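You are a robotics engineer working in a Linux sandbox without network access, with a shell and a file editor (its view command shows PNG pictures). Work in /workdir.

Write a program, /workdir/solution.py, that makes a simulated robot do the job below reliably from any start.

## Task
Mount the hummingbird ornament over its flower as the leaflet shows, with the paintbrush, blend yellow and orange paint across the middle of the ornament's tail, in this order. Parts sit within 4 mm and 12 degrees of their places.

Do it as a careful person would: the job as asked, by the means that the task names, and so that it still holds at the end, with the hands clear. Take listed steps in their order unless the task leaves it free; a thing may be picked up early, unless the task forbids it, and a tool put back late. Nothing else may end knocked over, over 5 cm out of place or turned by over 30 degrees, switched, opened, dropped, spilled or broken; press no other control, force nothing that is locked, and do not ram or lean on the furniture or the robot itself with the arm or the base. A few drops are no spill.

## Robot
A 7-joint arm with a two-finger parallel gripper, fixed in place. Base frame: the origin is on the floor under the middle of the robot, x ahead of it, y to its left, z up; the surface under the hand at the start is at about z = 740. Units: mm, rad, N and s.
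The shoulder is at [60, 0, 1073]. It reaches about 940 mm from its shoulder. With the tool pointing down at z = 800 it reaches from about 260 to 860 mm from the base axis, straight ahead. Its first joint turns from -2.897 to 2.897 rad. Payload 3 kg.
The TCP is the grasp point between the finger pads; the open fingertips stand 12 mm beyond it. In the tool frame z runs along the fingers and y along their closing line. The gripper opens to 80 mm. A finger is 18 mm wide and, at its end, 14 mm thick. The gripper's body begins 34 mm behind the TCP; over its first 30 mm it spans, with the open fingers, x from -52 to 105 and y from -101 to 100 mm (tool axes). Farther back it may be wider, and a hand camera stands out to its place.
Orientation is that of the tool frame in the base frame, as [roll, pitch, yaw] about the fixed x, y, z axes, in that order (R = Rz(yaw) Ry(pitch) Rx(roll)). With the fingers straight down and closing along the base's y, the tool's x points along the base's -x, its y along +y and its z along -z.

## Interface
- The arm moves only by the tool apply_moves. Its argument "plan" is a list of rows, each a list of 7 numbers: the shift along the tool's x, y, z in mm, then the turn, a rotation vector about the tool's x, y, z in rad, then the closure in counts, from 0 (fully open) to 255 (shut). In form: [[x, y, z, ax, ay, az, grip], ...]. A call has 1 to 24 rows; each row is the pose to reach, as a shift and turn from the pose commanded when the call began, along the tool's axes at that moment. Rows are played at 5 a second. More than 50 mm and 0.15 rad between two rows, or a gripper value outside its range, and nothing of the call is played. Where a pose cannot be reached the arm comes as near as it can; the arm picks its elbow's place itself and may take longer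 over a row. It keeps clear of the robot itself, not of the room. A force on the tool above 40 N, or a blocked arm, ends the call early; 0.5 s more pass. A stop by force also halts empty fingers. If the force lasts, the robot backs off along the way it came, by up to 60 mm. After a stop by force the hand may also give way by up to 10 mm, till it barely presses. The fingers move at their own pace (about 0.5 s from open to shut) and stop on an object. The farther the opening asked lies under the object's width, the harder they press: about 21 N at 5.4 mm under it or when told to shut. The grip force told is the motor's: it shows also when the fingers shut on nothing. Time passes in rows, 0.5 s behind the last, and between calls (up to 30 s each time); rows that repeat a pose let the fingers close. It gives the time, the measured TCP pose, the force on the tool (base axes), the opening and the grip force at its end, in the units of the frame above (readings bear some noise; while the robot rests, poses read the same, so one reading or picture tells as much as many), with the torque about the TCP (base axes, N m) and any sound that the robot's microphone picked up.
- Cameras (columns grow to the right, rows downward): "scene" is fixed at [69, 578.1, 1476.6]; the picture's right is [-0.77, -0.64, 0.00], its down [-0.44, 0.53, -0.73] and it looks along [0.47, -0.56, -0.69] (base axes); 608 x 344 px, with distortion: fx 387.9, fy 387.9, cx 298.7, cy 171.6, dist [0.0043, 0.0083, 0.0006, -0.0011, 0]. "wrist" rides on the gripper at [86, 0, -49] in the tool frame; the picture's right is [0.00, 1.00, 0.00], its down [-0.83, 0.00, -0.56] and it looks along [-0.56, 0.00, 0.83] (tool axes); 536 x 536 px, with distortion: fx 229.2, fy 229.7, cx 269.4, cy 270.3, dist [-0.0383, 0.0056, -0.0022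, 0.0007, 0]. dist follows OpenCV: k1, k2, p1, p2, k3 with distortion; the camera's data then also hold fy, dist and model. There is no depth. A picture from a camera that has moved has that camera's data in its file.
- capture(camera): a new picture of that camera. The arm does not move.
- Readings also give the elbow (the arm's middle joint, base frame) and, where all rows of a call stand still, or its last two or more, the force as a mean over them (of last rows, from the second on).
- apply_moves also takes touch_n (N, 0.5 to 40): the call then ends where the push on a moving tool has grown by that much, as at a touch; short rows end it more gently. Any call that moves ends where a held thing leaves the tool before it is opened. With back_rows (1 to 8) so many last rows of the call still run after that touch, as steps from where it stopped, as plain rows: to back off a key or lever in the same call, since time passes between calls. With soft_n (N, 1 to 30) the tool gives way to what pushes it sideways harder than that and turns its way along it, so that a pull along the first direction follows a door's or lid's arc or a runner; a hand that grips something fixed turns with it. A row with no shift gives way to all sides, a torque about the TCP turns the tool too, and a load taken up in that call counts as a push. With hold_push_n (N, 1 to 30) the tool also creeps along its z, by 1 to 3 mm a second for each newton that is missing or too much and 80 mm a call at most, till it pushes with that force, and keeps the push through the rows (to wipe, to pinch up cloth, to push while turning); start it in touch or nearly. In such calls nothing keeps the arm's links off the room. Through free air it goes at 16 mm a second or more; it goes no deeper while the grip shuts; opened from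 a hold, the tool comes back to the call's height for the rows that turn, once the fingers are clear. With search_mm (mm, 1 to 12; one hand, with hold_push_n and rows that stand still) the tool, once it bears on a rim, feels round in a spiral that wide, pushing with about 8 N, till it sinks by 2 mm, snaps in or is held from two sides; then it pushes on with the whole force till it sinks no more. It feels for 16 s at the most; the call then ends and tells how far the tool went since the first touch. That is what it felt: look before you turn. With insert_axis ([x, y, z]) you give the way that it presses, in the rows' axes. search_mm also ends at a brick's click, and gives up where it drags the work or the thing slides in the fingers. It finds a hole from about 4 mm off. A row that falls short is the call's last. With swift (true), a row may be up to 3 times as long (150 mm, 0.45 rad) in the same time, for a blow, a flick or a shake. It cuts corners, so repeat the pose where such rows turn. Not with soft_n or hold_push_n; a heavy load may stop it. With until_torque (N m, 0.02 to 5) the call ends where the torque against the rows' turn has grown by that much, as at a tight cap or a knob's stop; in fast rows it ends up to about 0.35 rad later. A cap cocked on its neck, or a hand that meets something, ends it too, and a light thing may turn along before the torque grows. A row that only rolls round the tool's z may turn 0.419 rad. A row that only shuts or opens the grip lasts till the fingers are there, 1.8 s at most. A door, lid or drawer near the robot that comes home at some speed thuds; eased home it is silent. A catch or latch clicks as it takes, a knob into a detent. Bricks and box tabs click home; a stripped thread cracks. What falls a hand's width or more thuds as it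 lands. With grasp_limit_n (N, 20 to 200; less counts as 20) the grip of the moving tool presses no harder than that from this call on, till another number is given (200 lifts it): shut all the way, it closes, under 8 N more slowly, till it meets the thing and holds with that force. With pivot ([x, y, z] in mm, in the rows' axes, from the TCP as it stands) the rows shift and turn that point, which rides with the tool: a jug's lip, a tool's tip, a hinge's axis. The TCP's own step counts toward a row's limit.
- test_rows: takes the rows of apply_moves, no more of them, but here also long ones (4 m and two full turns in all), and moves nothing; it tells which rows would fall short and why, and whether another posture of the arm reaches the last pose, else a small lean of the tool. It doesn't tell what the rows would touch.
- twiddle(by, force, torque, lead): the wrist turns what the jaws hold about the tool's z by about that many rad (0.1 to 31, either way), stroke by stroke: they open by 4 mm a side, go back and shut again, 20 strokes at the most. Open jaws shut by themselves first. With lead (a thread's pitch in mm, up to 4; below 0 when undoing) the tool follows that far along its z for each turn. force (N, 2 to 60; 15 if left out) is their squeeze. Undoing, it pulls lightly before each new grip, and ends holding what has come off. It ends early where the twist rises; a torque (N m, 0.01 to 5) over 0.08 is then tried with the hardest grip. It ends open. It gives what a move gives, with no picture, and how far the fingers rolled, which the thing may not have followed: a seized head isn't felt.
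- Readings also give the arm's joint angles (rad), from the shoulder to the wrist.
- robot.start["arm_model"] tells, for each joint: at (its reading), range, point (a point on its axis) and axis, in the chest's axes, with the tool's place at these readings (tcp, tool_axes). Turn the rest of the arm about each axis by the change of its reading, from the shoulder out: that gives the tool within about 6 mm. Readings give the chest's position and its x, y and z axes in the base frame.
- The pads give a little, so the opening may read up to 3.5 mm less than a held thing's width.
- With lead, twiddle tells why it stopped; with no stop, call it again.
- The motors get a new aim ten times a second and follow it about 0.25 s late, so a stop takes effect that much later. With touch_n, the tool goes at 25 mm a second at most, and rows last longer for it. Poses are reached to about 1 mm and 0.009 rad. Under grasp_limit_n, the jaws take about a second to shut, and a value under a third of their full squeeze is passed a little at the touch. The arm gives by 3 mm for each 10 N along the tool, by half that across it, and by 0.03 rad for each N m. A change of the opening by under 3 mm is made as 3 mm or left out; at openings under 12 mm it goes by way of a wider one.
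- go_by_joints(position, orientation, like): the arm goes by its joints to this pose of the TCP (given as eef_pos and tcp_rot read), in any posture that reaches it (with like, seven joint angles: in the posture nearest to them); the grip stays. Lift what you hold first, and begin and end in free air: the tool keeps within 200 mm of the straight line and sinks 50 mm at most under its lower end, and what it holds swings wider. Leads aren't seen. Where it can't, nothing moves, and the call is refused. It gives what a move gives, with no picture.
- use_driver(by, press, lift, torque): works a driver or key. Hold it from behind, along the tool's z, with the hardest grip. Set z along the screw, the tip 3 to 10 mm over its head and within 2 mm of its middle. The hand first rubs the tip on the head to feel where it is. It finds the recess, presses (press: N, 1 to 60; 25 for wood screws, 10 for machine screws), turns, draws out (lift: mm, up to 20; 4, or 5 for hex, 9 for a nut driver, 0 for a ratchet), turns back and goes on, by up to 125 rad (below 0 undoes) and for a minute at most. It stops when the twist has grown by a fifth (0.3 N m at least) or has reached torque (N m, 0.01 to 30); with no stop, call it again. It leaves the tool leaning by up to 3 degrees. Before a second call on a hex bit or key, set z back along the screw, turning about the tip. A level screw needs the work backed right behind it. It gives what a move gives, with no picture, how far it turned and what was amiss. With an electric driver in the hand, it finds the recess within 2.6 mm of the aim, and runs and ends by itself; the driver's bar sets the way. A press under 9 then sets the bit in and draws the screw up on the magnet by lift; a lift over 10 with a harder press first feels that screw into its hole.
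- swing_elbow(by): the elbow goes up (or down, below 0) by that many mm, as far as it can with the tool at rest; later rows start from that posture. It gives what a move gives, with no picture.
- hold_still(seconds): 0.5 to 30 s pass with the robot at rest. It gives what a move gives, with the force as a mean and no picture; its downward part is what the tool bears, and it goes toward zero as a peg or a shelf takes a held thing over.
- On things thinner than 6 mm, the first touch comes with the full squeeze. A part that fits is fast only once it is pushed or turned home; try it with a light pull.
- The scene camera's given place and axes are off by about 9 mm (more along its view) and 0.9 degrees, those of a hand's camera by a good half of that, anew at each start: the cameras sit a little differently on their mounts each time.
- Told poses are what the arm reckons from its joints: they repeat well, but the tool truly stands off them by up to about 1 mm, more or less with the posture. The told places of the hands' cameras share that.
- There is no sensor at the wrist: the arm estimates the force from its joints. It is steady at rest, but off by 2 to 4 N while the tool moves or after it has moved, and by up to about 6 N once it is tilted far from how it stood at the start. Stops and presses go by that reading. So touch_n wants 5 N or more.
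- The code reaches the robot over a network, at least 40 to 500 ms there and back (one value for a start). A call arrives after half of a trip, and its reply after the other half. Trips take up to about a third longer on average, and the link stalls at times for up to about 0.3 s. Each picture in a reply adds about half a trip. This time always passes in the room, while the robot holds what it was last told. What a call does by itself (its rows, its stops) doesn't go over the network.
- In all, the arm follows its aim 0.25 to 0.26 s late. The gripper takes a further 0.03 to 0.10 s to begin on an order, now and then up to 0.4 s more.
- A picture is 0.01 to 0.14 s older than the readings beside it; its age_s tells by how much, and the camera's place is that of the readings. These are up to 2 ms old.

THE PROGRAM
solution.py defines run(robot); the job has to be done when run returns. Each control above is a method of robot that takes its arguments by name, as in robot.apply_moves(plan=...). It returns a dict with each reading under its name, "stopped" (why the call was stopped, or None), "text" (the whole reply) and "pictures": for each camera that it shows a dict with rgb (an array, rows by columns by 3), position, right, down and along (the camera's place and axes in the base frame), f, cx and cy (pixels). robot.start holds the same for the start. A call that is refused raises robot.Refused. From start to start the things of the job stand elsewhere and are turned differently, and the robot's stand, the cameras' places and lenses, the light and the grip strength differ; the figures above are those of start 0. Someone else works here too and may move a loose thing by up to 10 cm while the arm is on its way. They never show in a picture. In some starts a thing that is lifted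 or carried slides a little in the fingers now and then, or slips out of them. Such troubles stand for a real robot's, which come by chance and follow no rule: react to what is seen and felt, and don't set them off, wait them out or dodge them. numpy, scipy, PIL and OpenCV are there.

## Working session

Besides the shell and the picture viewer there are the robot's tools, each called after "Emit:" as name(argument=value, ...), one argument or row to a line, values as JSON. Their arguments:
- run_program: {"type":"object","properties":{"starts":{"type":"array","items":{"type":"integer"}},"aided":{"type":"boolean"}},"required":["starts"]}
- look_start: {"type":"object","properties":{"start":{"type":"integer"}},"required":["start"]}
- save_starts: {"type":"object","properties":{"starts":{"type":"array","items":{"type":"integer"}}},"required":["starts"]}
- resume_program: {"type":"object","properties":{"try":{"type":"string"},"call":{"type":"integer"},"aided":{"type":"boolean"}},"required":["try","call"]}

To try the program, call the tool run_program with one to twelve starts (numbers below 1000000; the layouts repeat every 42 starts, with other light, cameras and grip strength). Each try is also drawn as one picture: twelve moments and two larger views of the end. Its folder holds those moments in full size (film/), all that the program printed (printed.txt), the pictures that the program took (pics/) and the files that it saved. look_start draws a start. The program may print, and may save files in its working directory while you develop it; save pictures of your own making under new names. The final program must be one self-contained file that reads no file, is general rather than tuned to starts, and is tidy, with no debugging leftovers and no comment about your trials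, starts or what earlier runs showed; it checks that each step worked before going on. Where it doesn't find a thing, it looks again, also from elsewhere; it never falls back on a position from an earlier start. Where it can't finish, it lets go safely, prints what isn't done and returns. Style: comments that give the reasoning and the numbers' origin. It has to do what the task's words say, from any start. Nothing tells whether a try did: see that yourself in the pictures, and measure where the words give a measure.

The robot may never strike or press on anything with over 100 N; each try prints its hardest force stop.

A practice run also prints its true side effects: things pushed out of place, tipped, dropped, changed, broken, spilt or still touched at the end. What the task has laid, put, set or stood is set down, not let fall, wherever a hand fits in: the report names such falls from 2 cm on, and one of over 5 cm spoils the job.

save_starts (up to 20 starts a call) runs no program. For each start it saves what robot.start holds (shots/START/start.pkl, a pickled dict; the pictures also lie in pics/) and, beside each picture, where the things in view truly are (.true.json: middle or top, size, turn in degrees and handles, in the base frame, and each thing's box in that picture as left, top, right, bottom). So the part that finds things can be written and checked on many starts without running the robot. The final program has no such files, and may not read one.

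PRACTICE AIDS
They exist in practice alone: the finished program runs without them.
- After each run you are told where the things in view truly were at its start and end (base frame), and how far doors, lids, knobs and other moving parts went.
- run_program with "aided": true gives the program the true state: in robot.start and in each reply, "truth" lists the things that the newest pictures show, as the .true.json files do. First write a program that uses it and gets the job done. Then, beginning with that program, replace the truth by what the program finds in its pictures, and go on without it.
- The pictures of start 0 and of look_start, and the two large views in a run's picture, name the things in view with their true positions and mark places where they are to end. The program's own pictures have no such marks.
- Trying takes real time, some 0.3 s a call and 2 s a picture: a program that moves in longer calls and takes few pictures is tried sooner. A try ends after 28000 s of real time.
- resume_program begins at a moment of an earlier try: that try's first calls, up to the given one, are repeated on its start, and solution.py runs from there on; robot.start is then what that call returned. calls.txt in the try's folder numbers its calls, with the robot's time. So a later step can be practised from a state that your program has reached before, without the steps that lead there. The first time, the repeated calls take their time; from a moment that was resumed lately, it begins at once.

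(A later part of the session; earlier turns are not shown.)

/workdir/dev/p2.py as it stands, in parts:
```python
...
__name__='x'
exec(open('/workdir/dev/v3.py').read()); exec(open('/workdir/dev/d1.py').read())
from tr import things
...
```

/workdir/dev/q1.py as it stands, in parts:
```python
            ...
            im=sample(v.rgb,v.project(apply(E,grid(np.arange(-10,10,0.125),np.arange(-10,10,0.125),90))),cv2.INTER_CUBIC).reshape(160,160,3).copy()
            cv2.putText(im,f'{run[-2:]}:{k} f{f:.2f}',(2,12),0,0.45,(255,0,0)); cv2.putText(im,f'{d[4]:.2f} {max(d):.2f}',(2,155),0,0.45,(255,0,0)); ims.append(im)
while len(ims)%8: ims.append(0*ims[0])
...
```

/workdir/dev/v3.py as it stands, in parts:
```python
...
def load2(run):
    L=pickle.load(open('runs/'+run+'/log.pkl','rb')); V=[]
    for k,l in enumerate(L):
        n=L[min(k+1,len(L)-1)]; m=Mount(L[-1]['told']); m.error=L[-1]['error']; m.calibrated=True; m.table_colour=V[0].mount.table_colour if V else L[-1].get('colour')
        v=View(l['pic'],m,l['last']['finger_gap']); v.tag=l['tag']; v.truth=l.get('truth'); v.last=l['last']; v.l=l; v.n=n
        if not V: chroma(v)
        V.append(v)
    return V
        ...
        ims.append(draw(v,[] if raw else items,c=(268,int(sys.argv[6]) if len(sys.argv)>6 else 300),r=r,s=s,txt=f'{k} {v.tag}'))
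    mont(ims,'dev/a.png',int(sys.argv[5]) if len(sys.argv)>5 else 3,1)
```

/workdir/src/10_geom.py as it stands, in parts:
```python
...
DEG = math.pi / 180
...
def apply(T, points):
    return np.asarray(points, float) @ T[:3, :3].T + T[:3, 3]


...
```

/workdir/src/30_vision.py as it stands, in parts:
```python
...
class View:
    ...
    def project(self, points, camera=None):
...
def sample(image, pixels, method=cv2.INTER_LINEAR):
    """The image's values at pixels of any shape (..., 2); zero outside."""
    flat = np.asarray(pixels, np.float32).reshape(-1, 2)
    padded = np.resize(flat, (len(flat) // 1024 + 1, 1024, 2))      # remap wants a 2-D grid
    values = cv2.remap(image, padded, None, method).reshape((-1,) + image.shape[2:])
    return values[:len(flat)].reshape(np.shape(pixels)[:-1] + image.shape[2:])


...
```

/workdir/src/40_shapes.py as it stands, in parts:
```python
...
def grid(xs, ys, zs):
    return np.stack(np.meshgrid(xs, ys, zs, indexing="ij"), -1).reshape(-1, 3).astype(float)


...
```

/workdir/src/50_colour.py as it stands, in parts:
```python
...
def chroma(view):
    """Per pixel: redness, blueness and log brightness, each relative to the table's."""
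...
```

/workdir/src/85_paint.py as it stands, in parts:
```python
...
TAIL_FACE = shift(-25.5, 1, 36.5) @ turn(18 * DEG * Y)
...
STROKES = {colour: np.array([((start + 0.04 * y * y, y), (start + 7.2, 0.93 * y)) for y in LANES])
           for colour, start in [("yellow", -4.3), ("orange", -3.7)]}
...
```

```bash
cd /workdir && cat > dev/q3.py <<'EOF'
__name__='x'
exec(open('/workdir/dev/v3.py').read())
ims=[]
for run in sys.argv[1].split(','):
    V=load2(run); ks=[int(m) for m in re.findall(r'tints p(\d+)',open(f'runs/{run}/printed.txt').read())]+[int(m) for m in re.findall(r'TAILPIC (\d+)',open(f'runs/{run}/printed.txt').read())]
    for k in ks[:int(sys.argv[2])]+ks[-1:]:
        v=V[k]; T=v.l['poses']['bird']; face=T@TAIL_FACE
        st,en=np.swapaxes(STROKES['yellow']*(0.9,0.88),0,1); P=apply(face,np.linspace(st,en,8)@[X,Y])
        r,g,b=np.moveaxis(sample(v.image,v.project(P)),-1,0); hue=(g-b)/np.maximum(r-b,10)
        a,bb,_=[sample(np.float32(c),v.project(P)) for c in chroma(v)]
        print(run[-4:],k,'hue',(100*np.percentile(hue,50,0)).round().astype(int).tolist(),'Y',(-20*np.median(bb,0)).round().astype(int).tolist(),'O',(140*np.median(a,0)).round().astype(int).tolist())
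        Q=grid(np.arange(-42,-12,0.19),np.arange(-14,16,0.19),0); Q[:,2]=36.3-(Q[:,0]+25)*math.tan(18*DEG)
        im=sample(v.rgb,v.project(apply(T,Q)),cv2.INTER_CUBIC).reshape(158,158,3).copy()
        for p in apply(TAIL_FACE,np.linspace(st,en,8)[[0,-1]].reshape(-1,2)@[X,Y]): cv2.circle(im,(int((p[1]+14)/0.19),int((p[0]+42)/0.19)),1,(0,0,255),-1)
        cv2.putText(im,f'{run[-2:]}:{k}',(2,12),0,0.45,(255,0,0)); ims.append(im)
while len(ims)%8: ims.append(0*ims[0])
cv2.imwrite('dev/a.png',np.vstack([np.hstack(ims[i:i+8]) for i in range(0,len(ims),8)])[...,::-1])
EOF
python3 dev/q3.py 022_start3,023_start30,023_start10,023_start6 8
```

```text
art3 81 hue [47, 44, 45, 45, 48, 45, 45] Y [11, 13, 14, 14, 11, 13, 15] O [69, 82, 85, 82, 69, 80, 84]
art3 82 hue [69, 69, 72, 68, 70, 64, 67] Y [47, 47, 61, 39, 54, 26, 33] O [69, 70, 68, 70, 69, 70, 71]
art3 85 hue [69, 69, 70, 68, 70, 64, 68] Y [45, 42, 56, 36, 63, 26, 35] O [69, 70, 70, 69, 70, 69, 71]
art3 86 hue [51, 51, 54, 52, 55, 55, 57] Y [35, 32, 45, 32, 51, 29, 41] O [101, 101, 100, 99, 100, 90, 95]
art3 469 hue [-142, -142, -135, -139, -54, -142, 62] Y [0, 0, 0, 0, 1, 0, 14] O [-1, -1, -1, -1, 10, -1, 54]
art3 469 hue [-142, -142, -135, -139, -54, -142, 62] Y [0, 0, 0, 0, 1, 0, 14] O [-1, -1, -1, -1, 10, -1, 54]
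rt30 110 hue [50, 48, 47, 49, 49, 44, 46] Y [10, 10, 12, 11, 11, 11, 11] O [71, 72, 85, 73, 74, 80, 77]
rt30 124 hue [73, 73, 69, 74, 55, 68, 45] Y [57, 46, 24, 52, 13, 23, 11] O [71, 70, 70, 71, 72, 69, 76]
rt30 125 hue [74, 74, 72, 75, 71, 72, 69] Y [55, 45, 32, 50, 39, 31, 25] O [70, 70, 69, 69, 72, 68, 67]
rt30 128 hue [75, 76, 73, 76, 74, 75, 73] Y [52, 62, 42, 63, 42, 44, 32] O [71, 71, 72, 71, 70, 71, 69]
rt30 129 hue [75, 76, 75, 76, 74, 75, 74] Y [57, 57, 46, 63, 36, 53, 36] O [71, 71, 71, 71, 70, 71, 70]
rt30 132 hue [69, 70, 70, 71, 70, 72, 72] Y [23, 26, 24, 27, 23, 30, 18] O [68, 70, 69, 70, 68, 70, 61]
rt30 133 hue [69, 69, 68, 70, 68, 70, 70] Y [19, 23, 20, 22, 18, 23, 14] O [65, 69, 67, 67, 65, 68, 58]
rt30 140 hue [75, 74, 73, 74, 70, 74, 69] Y [63, 65, 44, 55, 32, 43, 21] O [73, 73, 71, 74, 73, 71, 66]
rt30 140 hue [75, 74, 73, 74, 70, 74, 69] Y [63, 65, 44, 55, 32, 43, 21] O [73, 73, 71, 74, 73, 71, 66]
rt10 130 hue [49, 45, 45, 47, 48, 43, 22] Y [11, 10, 14, 11, 10, 12, 7] O [72, 75, 88, 76, 72, 86, 58]
rt10 131 hue [72, 72, 69, 71, 72, 70, 73] Y [34, 35, 27, 35, 49, 25, 28] O [70, 70, 70, 71, 73, 68, 62]
rt10 134 hue [73, 70, 70, 73, 74, 70, 73] Y [43, 26, 36, 34, 53, 27, 29] O [72, 69, 73, 69, 72, 70, 63]
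rt10 135 hue [72, 69, 70, 70, 73, 72, 74] Y [36, 22, 28, 27, 57, 33, 44] O [71, 68, 71, 70, 75, 72, 72]
rt10 138 hue [72, 70, 71, 70, 73, 71, 72] Y [34, 29, 53, 26, 41, 29, 33] O [70, 71, 77, 69, 71, 69, 68]
rt10 171 hue [75, 74, 75, 74, 76, 74, 74] Y [58, 49, 58, 47, 48, 52, 33] O [71, 72, 72, 72, 69, 73, 68]
rt10 171 hue [75, 74, 75, 74, 76, 74, 74] Y [58, 49, 58, 47, 48, 52, 33] O [71, 72, 72, 72, 69, 73, 68]
art6 86 hue [46, 45, 44, 45, 46, 44, 44] Y [11, 11, 13, 13, 11, 12, 9] O [75, 78, 86, 81, 75, 83, 70]
art6 102 hue [70, 70, 69, 70, 68, 69, 60] Y [54, 54, 54, 53, 40, 36, 12] O [72, 71, 73, 72, 72, 69, 58]
art6 103 hue [70, 69, 70, 70, 68, 70, 65] Y [41, 46, 55, 41, 39, 43, 26] O [71, 72, 72, 69, 71, 70, 69]
art6 106 hue [69, 69, 69, 69, 67, 71, 65] Y [47, 39, 54, 46, 36, 52, 25] O [72, 70, 74, 71, 71, 70, 69]
art6 107 hue [68, 68, 69, 69, 66, 69, 66] Y [37, 35, 45, 39, 31, 42, 33] O [71, 70, 73, 70, 71, 70, 73]
art6 110 hue [69, 69, 70, 67, 67, 70, 64] Y [43, 43, 54, 33, 30, 42, 24] O [70, 72, 71, 70, 69, 69, 68]
art6 111 hue [70, 69, 69, 68, 68, 69, 65] Y [55, 52, 48, 38, 37, 43, 29] O [71, 72, 72, 70, 71, 71, 68]
art6 120 hue [68, 67, 65, 70, 68, 67, 61] Y [38, 37, 26, 51, 36, 31, 17] O [71, 71, 69, 71, 71, 69, 64]
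art6 175 hue [70, 70, 71, 71, 70, 70, 66] Y [54, 55, 53, 56, 49, 51, 27] O [73, 73, 71, 72, 72, 72, 69]
```

View /workdir/dev/a.png

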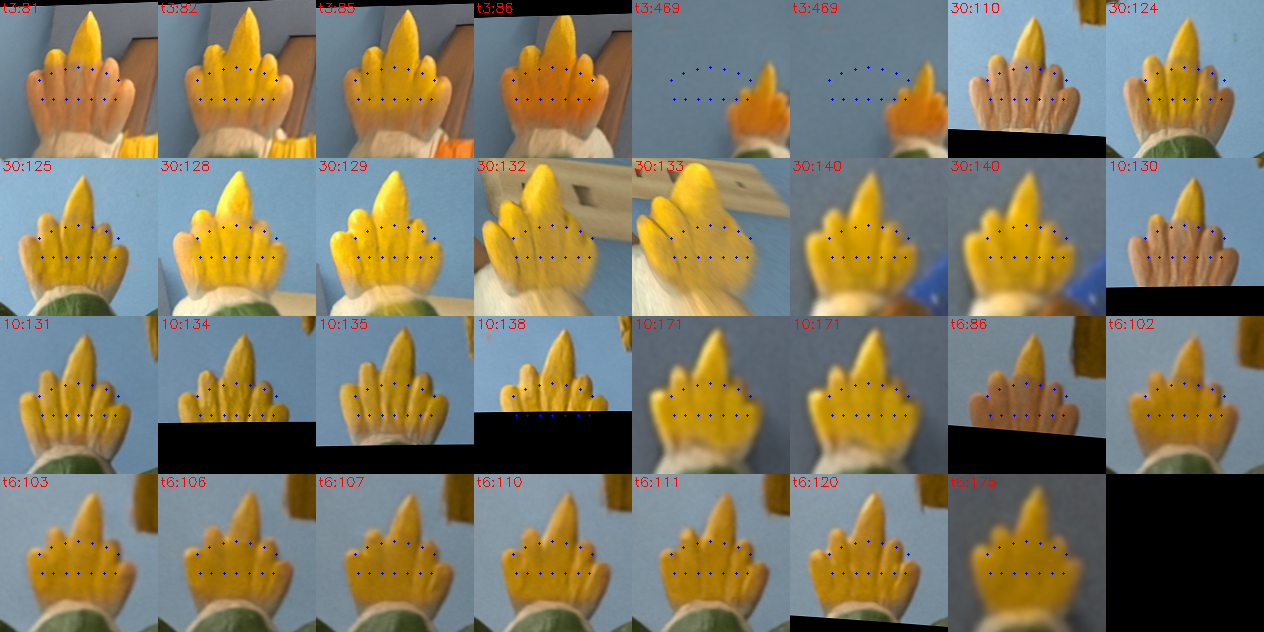

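```bash
cd /workdir && wc -l src/*.py && cat src/85_paint.py
```

```text
   175 src/10_geom.py
   111 src/20_room.py
   253 src/30_vision.py
   188 src/40_shapes.py
    48 src/45_stances.py
   212 src/50_colour.py
   106 src/55_held.py
    85 src/60_arm.py
   135 src/70_scene.py
   141 src/72_grasps.py
   329 src/75_job.py
   233 src/80_mount.py
   212 src/85_paint.py
    73 src/90_run.py
  2301 total


# ---------------------------------------------------------------------------------------------
# Painting. A stroke takes 1 to 2 N, less than the arm can feel. But at that force the brush
# pivots between the pads, so it is pressed past the surface by more than any error, square to
# its length: its tip then stays put, and cannot press any harder.
# ---------------------------------------------------------------------------------------------

# A face has z as its normal. That of the tail lies in its middle, with x towards the body.
TAIL_FACE = shift(-25.5, 1, 36.5) @ turn(18 * DEG * Y)
DISH_FLOOR = 2.4
BRISTLES, BRISTLE_RADIUS = BRUSH_TIP - 4.7 * X, 3.5     # they touch things like a ball of this size
LEAD = 2.8      # their point lays the paint this far ahead of where they touch
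HANDLE = Shape([rings((-89.2, 4), (60, 4), sides=8)[:, [2, 0, 1]]])
PRESS = 4.0     # 2.5 mm are taken up by the give of pads and bird; the rest covers the errors
# The tail is a fan 21 mm wide whose middle third is 9 mm long; paint spreads 1.5 mm round a
# stroke, with a soft edge of 2 mm more. The strokes lie side by side and follow the feathers,
# since strokes from side to side would twist the bird on its peg. The outer feathers are shorter.
# Yellow leads at the tip's end and orange at the body's, and in between the two are mixed.
LANES = (0, -3, 3, -6, 6, -8.5, 8.5)
STROKES = {colour: np.array([((start + 0.04 * y * y, y), (start + 7.2, 0.93 * y)) for y in LANES])
           for colour, start in [("yellow", -4.3), ("orange", -3.7)]}
SPOTS = 8       # along each stroke, the paint is looked for at so many spots
# How each paint changes what it covers, as weights of redness and blueness. They are scaled so
# that a good coat gives 2 or more.
TINTS = {"yellow": (0, -2), "orange": (14, 0)}

# attitude: the brush's. side: how far the hand steps aside, so that the brush does not hide the face.
Setup = collections.namedtuple("Setup", "face attitude side")


def tints(view, colour, face):
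    """How much of a paint's colour the view shows, [spot, lane], a little in from the tail's edge."""
    starts, ends = np.swapaxes(STROKES[colour] * (0.9, 0.88), 0, 1)
    points = apply(face, np.linspace(starts, ends, SPOTS) @ [X, Y])
    tint = np.tensordot(TINTS[colour], chroma(view)[:2], 1).astype(np.float32)
    return sample(tint, view.project(points))


def thickness(coat):
    """What a coat has at least, along two thirds of each lane."""
    return np.percentile(coat, 33, axis=0)


class Painter(Assembler):
    def __init__(self, robot):
        super().__init__(robot)
        self.brush_home = None
        self.coats = {colour: np.zeros((SPOTS, len(LANES))) for colour in STROKES}      # of the unfinished colours

    def brush_at(self, setup, point=(0, 0), depth=0.0):
        """The tool's pose for painting a point of a face: just touching it, or pressed deeper."""
        touch = apply(setup.face, (*(point - LEAD * self.ahead(setup)), BRISTLE_RADIUS))
        return pose(touch) @ setup.attitude @ shift(*-BRISTLES - depth * Z) @ inverse(rolled(self.grip, -Y))

    @staticmethod
    def ahead(setup):
        """The way along the face that the brush points."""
        return unit((setup.attitude[:3, 0] @ setup.face[:3, :3])[:2])

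    def aside(self, setup):
        return shift(z=16) @ self.brush_at(setup) @ shift(y=setup.side)

    def hover_over(self, face):
        """Takes the brush to above a face and returns the setup: best along the face's x, where
        no feather lies under the ferrule, and slanted to it by about 35 degrees."""
        points, present, options = self.scene.cloud(), posture(self.arm.pose), []
        for yaw, pitch in itertools.product(YAWS, (25, 32, 40, 48, 56)):
            setup = Setup(face, yaw @ turn(pitch * DEG * Y), 0)
            T, slant = self.brush_at(setup), angle_between(setup.attitude[:3, 0], face[:3, 2]) - 90 * DEG
            if slant > 22 * DEG and strain(T) < 10:
                way = 0.0 if present is None else np.abs(posture(T)[0] - present[0]).max()
                options.append((strain(T) + 3 * abs(slant - 35 * DEG) + 1.5 * abs(self.ahead(setup)[1]) + 0.1 * way, setup, T))
        room = self.room()
        for _, setup, T in sorted(options, key=lambda option: option[0]):
            # The strokes reach 8 mm to either side.
            if all(clearance(T @ shift(y=y), self.arm.gap, points, (HANDLE, self.grip)) > 4 for y in (0, -8, 8)):
                setup = max((setup._replace(side=side) for side in (15, -15)), key=lambda s: room(self.aside(s)))
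                if (room(self.aside(setup)) > 6 and all(room(shift(z=z) @ T) > 8 for z in (18, 29))
                        and find_route(self.arm.pose, shift(z=40) @ T, room)):
                    self.go(shift(z=40) @ T)
                    return setup
        raise Setback("the brush cannot get there")

    def guide(self, stops):
        """Moves through (pose, step) pairs, and backs off from anything that is felt."""
        way, last = [], self.arm.pose
        for T, step in stops:
            way, last = way + line(last, T, step), T
        if not self.arm.play(way, touch_n=10):
            self.arm.slide(shift(z=20) @ self.arm.pose, 4)
            raise Setback("the brush met something")

    def peek(self, setup):
        """A picture of a face from aside, which also tells how the brush now sits in the fingers."""
        self.guide([(shift(z=16) @ self.brush_at(setup), 5), (self.aside(setup), 5)])
        view = self.look()
        try:
            self.check_grip(view)
        except Regrip:
            self.lay_aside(self.painting_use)
            raise
        return view

    def stroke(self, setup, ends, depth):
        """One stroke between two points of a face. The brush is drawn, since pushed it would jam.
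        It rests a row at both ends, as the arm cuts corners."""
        start, end = sorted(ends, key=lambda point: -point @ self.ahead(setup))
        self.guide([(self.brush_at(setup, point, down), step) for point, down, step in [
            (start, -8, 5), (start, depth, 1.5), (start, depth, 1), (end, depth, 1.5), (end, depth, 1), (end, -8, 3)]])

    def dip(self, colour):
        """Draws the brush through the middle of a puddle, till its bristles show that colour."""
        setup = self.hover_over(self.scene.poses["dish"] @ shift(*PAINTS[colour], DISH_FLOOR))
        around = grid(range(-18, 19, 2), range(-18, 19, 2), 1)
        seen = Evidence([self.look_aside(self.peek(setup))]).at(colour, apply(setup.face, around))
        if seen.sum() < 30:     # of some 80 points that a puddle covers
            self.find("dish")
            raise Setback(f"the {colour} paint was not where it had been")
        middle, ahead = np.average(around, 0, seen)[:2], self.ahead(setup)
        for extra in (0, 1.5, 3):
            self.stroke(setup, [middle + 3 * ahead, middle], PRESS + extra)
            view = self.peek(setup)
            bristles = apply(view.tool @ self.grip, grid(range(79, 87), [-2, 0, 2], 1))
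            if sample(colour_map(view, colour), view.project(bristles)).mean() > 0.4:
                return
        raise Setback(f"the brush does not take up the {colour} paint")

    def measure_bird(self):
        """The bird may sit some degrees askew, which moves its tail; so it is seen from two sides."""
        self.confirm_all()
        views = [self.look_at(apply(self.seat_pose("bird"), (-15, 0, 36)), 130, *angles) for angles in [(10, 0), (45, 90)]]
        T, support = self.sight("bird", views, self.seat_pose("bird"), (0.7, 0.7, 1.5, 0.04, 0.04, 0.12), [0.1 * np.eye(6)[5]])
        if support < 0.5:
            raise Setback("the bird could not be measured")
        self.scene.poses["bird"] = T

    def peek_at_tail(self, colour, setup):
        """The lanes' tints. Bare or painted, the tail has a warm colour, so it is known by that."""
        view = self.peek(setup)
        tail = view.project(apply(setup.face, grid([-1, 1, 3], range(-7, 8, 2), 0)))
        if sample(colour_map(view, "warm"), tail).mean() < 0.4:
            self.measure_bird()
            raise Setback("the bird was not where it had been")
        return tints(view, colour, setup.face)

    def paint(self, colour):
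        """Makes the strokes of one colour. Those that leave too little paint are made again:
        deeper, longer and, as the tail falls away to its sides, farther out."""
        if self.held is None:
            self.measure_bird()
            self.find("dish")
            self.fetch("brush", self.painting_use)
        coat = self.coats[colour]
        for extra in range(3):
            thin = thickness(coat) < 1
            if thin.any():
                self.dip(colour)
                setup = self.hover_over(self.scene.poses["bird"] @ TAIL_FACE)
                before = self.peek_at_tail(colour, setup)
                for k, ends in enumerate(STROKES[colour][thin] * (1 + 0.15 * extra, 1 + 0.08 * extra)):
                    # The brush stays pivoted, so each stroke goes a little deeper.
                    self.stroke(setup, ends, PRESS + 0.7 * extra + 0.3 * k)
                coat += self.peek_at_tail(colour, setup) - before
        # Glare may hide a thin coat, and an outermost lane may be seen off the tail's edge.
        if np.sum(thickness(coat) < 0.5) > 1:
            self.measure_bird()
            raise Setback(f"the {colour} paint does not cover the tail")
        del self.coats[colour]

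    def painting_use(self, grasp):
        """Best is a grasp that also serves to put the brush back."""
        return math.inf if grasp.cost >= MOVING_ONLY else min(self.returning_use(grasp), 4.0)

    def returning_use(self, grasp):
        return 0.0 if self.brush_home is None else self.brush_place(grasp)[0]

    def brush_place(self, grasp):
        """The cost of putting the brush back with a grasp, and the pose for it: its own place or,
        if the ornament now keeps the hand from that, one well within 5 cm and 30 degrees of it."""
        points, best = self.scene.cloud("brush"), (math.inf, None)
        for (x, y, yaw), z in itertools.product([(0, 0, 0), (0, -8, 0), (0, 8, 0), (0, -20, 0), (0, 20, 0), (-20, 0, 0),
                                                 (20, 0, 0), (0, 0, -15), (0, 0, 15)], (0, 6)):
            cost, T = math.hypot(x, y, yaw) / 8 + z / 5, shift(z=z) @ self.brush_home @ shift(x, y) @ turn(yaw * DEG * Z)
            if cost < best[0]:
                best = min(best, (cost + pose_cost(T @ grasp.tool, grasp, points, 0.5), T), key=lambda option: option[0])
        return best

    def take(self, name, grasp):
        T = self.scene.poses[name]
        super().take(name, grasp)
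        if name == "brush" and self.brush_home is None:
            self.brush_home = T

    def mount(self, name):
        if self.held == "brush":
            self.put_brush_back()
        super().mount(name)

    def put_brush_back(self):
        if self.held is None:
            self.fetch("brush", self.returning_use)
        cost, T = self.brush_place(self.present_grasp())
        if cost == math.inf:
            self.lay_aside(self.returning_use)
            raise Setback("the brush cannot be put back as it is held")
        self.put_down(T)
        self.find("brush")
        distance, angle = difference(self.scene.poses["brush"], self.brush_home)
        if distance > 42 or angle > 25 * DEG:
            raise Setback("the brush has rolled away from its place")
        self.brush_home = None
```

```bash
cd /workdir && cat src/90_run.py && cat build.sh && cat dev/trace.py && cat dev/drop.py
```

```text
# ---------------------------------------------------------------------------------------------
# The job
# ---------------------------------------------------------------------------------------------

PATIENCE = 10       # setbacks that one step may have


class Job(Painter):
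    def wanting(self):
        """What is still to be done, in its order, as {description: step}."""
        steps = {} if self.arm.mount.calibrated else {"find the things": self.get_bearings}
        for name in SEATS:
            if name not in self.scene.mounted:
                steps[f"mount the {name}"] = functools.partial(self.mount, name)
        for colour in self.coats:
            steps[f"paint the tail {colour}"] = functools.partial(self.paint, colour)
        if self.brush_home is not None:
            steps["put the brush back"] = self.put_brush_back
        steps["check the ornament"] = self.inspect
        return steps

    def inspect(self):
        self.confirm_all()
        self.stand_clear()

    def stand_clear(self):
        self.look_at(self.scene.middle("plinth"), 380, 20)

    def work(self):
        """Takes the steps till the last has succeeded (True) or one has failed too often."""
        setbacks = collections.Counter()
        while max(setbacks.values(), default=0) < PATIENCE:
            description, step = next(iter(self.wanting().items()))
            trouble = self.attempt(step)
            if trouble is not None:
                print(f"Could not {description}: {trouble}.")
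                setbacks[description] += 1
                self.attempt(self.take_stock)
            elif step == self.inspect:
                return True
        return False

    @staticmethod
    def attempt(step):
        """Returns what went wrong, if anything. Nothing may end the program with a part in hand."""
        try:
            step()
        except Exception as trouble:
            return trouble
        return None

    def set_down_below(self):
        self.arm.slide(shift(z=TABLE - self.arm.pose[2, 3]) @ self.arm.pose, 3, touch_n=6)
        self.let_go()

    def give_up(self):
        """Puts down what is held, in the best way that works, and takes the hand away."""
        for way in [self.put_brush_back] * (self.held == "brush") + [
                lambda: self.lay_aside(lambda grasp: 0.0), self.set_down_below]:
            if self.held is not None:
                self.attempt(way)
        self.attempt(self.stand_clear)


def run(robot):
    job = Job(robot)
    if job.work():
        print("The ornament is mounted and its tail painted.")
    else:
        job.give_up()
        print("Not done:", "; ".join(job.wanting()))
#!/bin/sh
# build.sh [final]
cd /workdir
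if [ "$1" = final ]; then cat src/[1-9]*.py > solution.py; else cat src/[1-9]*.py dev/trace.py $1 > solution.py; fi
python3 -c "import ast;ast.parse(open('solution.py').read())"

import pickle,time
LOG=[]; TAG=['survey']; T0=time.time()
np.set_printoptions(precision=2,suppress=True,linewidth=170)
TN={'leaflet':'leaflet','plinth':'slate plinth','block':'drying block','post':'oak post','stem':'flower stem','dish':'paint dish','rest':'brush rest','brush':'paintbrush','flower':'clay flower','lower leaf':'clay leaf','upper leaf':'clay leaf','bird':'hummingbird ornament'}
JOB=[None]
def f6(T): return f"{T[:3,3].round(2).tolist()} {(rotvec(T)/DEG).round(1).tolist()}"
class Spy:
    def __init__(s,r): s.r=r; s.n=0; s.start=r.start; s.Refused=r.Refused
    def __getattr__(s,k):
        f=getattr(s.r,k)
        def g(**kw):
            s.n+=1; r=f(**kw)
            if k=='capture':
                j=JOB[0]
                if kw['camera']=='wrist' and j: LOG.append(dict(tag=TAG[0],n=s.n,pic=r['pictures']['wrist'],last={k:x for k,x in j.arm.reading.items() if k not in('pictures','truth')},truth=r.get('truth'),poses=dict(j.scene.poses),held=j.held,grip=j.grip,error=j.arm.mount.error.copy(),told=j.arm.mount.told.copy(),mounted=list(j.scene.mounted),table=None if j.scene.table is None else j.scene.table.points[j.scene.table.vertices],fixtures=j.scene.fixtures,colour=j.arm.mount.table_colour,extra={k:(tuple(x) if k=='grasp' and x else x) for k,x in vars(j).items() if k in('grasp','home')}))
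            else:
                o={a:b for a,b in kw.items() if a not in('plan','position','orientation','like','insert_axis')}
                if 'grasp_limit_n' in o or 'hold_push_n' in o or (r['stopped'] and ('as much as was asked' not in r['stopped'] or TAG[0][:6]!='insert')) or 'out of reach' in r['text']:
                    print(f"    #{s.n} {k if k!='apply_moves' else len(kw['plan'])} {o} -> z{r['eef_pos'][2]:.1f} gap{r['finger_gap']} F{r['contact_force']} {str(r['stopped'])[:70] if r['stopped'] else ''}"+(' OUT OF REACH' if 'out of reach' in r['text'] else '')+(' | '+r['text'].split('\n')[0][:260] if 'search_mm' in kw else ''))
            return r
        return g
def wrapm(cls,name,before=None,after=None):
    f=getattr(cls,name)
    def g(self,*a,**k):
        x=before(self,*a,**k) if before else None
        r=f(self,*a,**k)
        if after: after(self,r,x,*a,**k)
        return r
    setattr(cls,name,g)
def terr(name,T):
    ts=[t for t in (LOG[-1]['truth'] or []) if t['name']==TN[name]]
    if not ts: return ''
    c=apply(T,SHAPES[name].middle); t=min(ts,key=lambda t:np.linalg.norm(c-t['centre']))
    return f"truth d{(c-t['centre']).round(1).tolist()} yaw{t['yaw']} tilt{t['tilt']} z{t['foot_top_z']}"
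def tag(t): TAG[0]=t
wrapm(Finder,'__init__',after=lambda s,r,x,rob: JOB.__setitem__(0,s))
wrapm(Finder,'overview',before=lambda s: (tag('survey'),print('  overview p',len(LOG))),after=lambda s,r,x: tag('plinth'))
wrapm(Finder,'get_bearings',after=lambda s,r,x: print('bearings',len(LOG),'cam',f6(s.arm.mount.error),'missing',[n for n in SHAPES if n not in s.scene.poses]))
wrapm(Finder,'find',before=lambda s,n,*a: tag('find '+n),after=lambda s,r,x,n,*a: print(f'found {n} p{len(LOG)-1}',s.scene.middle(n).round(0).tolist(),f'tilt {angle_between(s.scene.poses[n][:3,2],Z)/DEG:.0f}',terr(n,s.scene.poses[n])))
wrapm(Handler,'take',before=lambda s,n,g: (tag('take '+n),print(f'  take {n} #{s.arm.robot.n} at',g.tool[:3,3].round(1).tolist(),'z',g.tool[:3,2].round(2).tolist(),'y',g.tool[:3,1].round(2).tolist())))
wrapm(Handler,'put_down',before=lambda s,T: (tag('put '+s.held),print(f'  PUT DOWN {s.held} #{s.arm.robot.n}',f6(T))))
Q=[0]
wrapm(HeldPart,'fit',after=lambda s,r,x,*a: Q.__setitem__(0,r[1]))
def gl(s,x,v,*a):
    d=s.grip@inverse(x); print(f'    grip p{len(LOG)-1} q{Q[0]:.2f}',d[[0,2],3].round(1).tolist(),round(rotvec(d)[1]/DEG,1),terr(s.held,v.tool@s.grip),'felt' if a and a[0] else '')
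wrapm(Handler,'check_grip',before=lambda s,*a: s.grip,after=lambda s,r,x,*a: gl(s,x,*a))
wrapm(Assembler,'enter',before=lambda s,n,w: (tag('insert '+n),print(f'  insert {n} #{s.arm.robot.n}',[(round(c,1),e) for c,_,e in w])))
wrapm(Assembler,'sight_plinth',before=lambda s,v: s.scene.poses['plinth'],after=lambda s,r,x,v: (not r or difference(x,s.scene.poses['plinth'])[0]>1.5) and print('    PLINTH',r,f6(inverse(x)@s.scene.poses['plinth'])))
wrapm(Assembler,'sight',after=lambda s,r,x,n,*a: n!='plinth' and print(f'    sight {n} p{len(LOG)-1} {r[1]:.2f}',f6(inverse(s.seat_pose(n))@r[0]),terr(n,r[0]) if TAG[0][:4]=='conf' else ''))
wrapm(Assembler,'try_mouth',after=lambda s,r,x,n,w,o,*a: print(f'    try #{s.arm.robot.n}',o[:2].round(1).tolist(),'IN' if r is None else f'rim {r:.1f}'))
wrapm(Assembler,'push_home',after=lambda s,r,x,n,w,e: print(f'    home at {s.height_over_seat(n,w):.1f} F{s.arm.force[2]}'))
wrapm(Assembler,'confirm',before=lambda s,n: tag('confirm '+n))
wrapm(Scene,'watch',before=lambda s,*a: dict(s.poses),after=lambda s,r,x,*a: [print('    WATCH moved',n,round(difference(x[n],s.poses[n])[0])) for n in x if x[n] is not s.poses[n]])
wrapm(Painter,'paint',before=lambda s,c: (tag('paint '+c),print('PAINT',c,'#',s.arm.robot.n),s.coats[c])[2],after=lambda s,r,x,c: print('  COAT',c,thickness(x).round(1).tolist()))
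wrapm(Painter,'hover_over',after=lambda s,r,x,f: print(f'  hover #{s.arm.robot.n} brush dir in face',(r.attitude[:3,0]@f[:3,:3]).round(2).tolist(),f'strain {strain(s.arm.pose):.1f}'))
wrapm(Painter,'peek_at_tail',after=lambda s,r,x,c,*a: print(f'    tints p{len(LOG)-1}',np.median(r,0).astype(float).round(1).tolist(),'coats',thickness(s.coats[c]).round(1).tolist()))
import traceback
def _attempt(step):
    try: step()
    except Setback as e: return e
    except Exception as e: print('CRASH',traceback.format_exc()[-900:]); return e
Job.attempt=staticmethod(_attempt)
def _tail(s,*a):
    if a and s.held: return
    tag('end')
    for ang in [(100,15,0)]: s.look_at(apply(s.scene.poses['bird'],(-24,0,36)),*ang)
    print('TAILPIC',len(LOG)-1)
wrapm(Job,'stand_clear',before=lambda s: 'bird' in s.scene.mounted and _tail(s))
_run=run
def run(robot):
    try: _run(Spy(robot))
    finally:
        pickle.dump(LOG,open('log.pkl','wb')); print('pictures',len(LOG),'real',round(time.time()-T0),'robot',JOB[0].arm.reading['time_s'])

# practice only: lets some parts go at a random moment, to exercise the recovery
PATIENCE=5
DRNG=[None]; DROPS=[]
_play=Arm.play
def _dplay(self,poses,origin=None,**o):
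    j=JOB[0]
    if DRNG[0] is None:
        DRNG[0]=np.random.default_rng(int(self.robot.start['pictures']['wrist']['f']*1000))
        DROPS.extend(DRNG[0].choice(list(SEATS)+['brush'],NDROP,replace=False).tolist()); print('DEV will drop',DROPS)
    if j and j.held in DROPS and len(poses)>2 and self.gap>EMPTY and DRNG[0].random()<(0.12 if j.held=='brush' else 0.35):
        if not _play(self,poses[:DRNG[0].integers(1,len(poses))],origin,**o): return False
        DROPS.remove(j.held); print(f'DEV DROP {j.held} #{self.robot.n} from',apply(self.pose@j.grip,SHAPES[j.held].middle).round().tolist())
        c=self.closure; self.closure=int(255*(1-(self.gap+7)/80)); _play(self,[self.pose]*3); self.closure=c; _play(self,[self.pose])
        return False
    return _play(self,poses,origin,**o)
Arm.play=_dplay
NDROP=3
```

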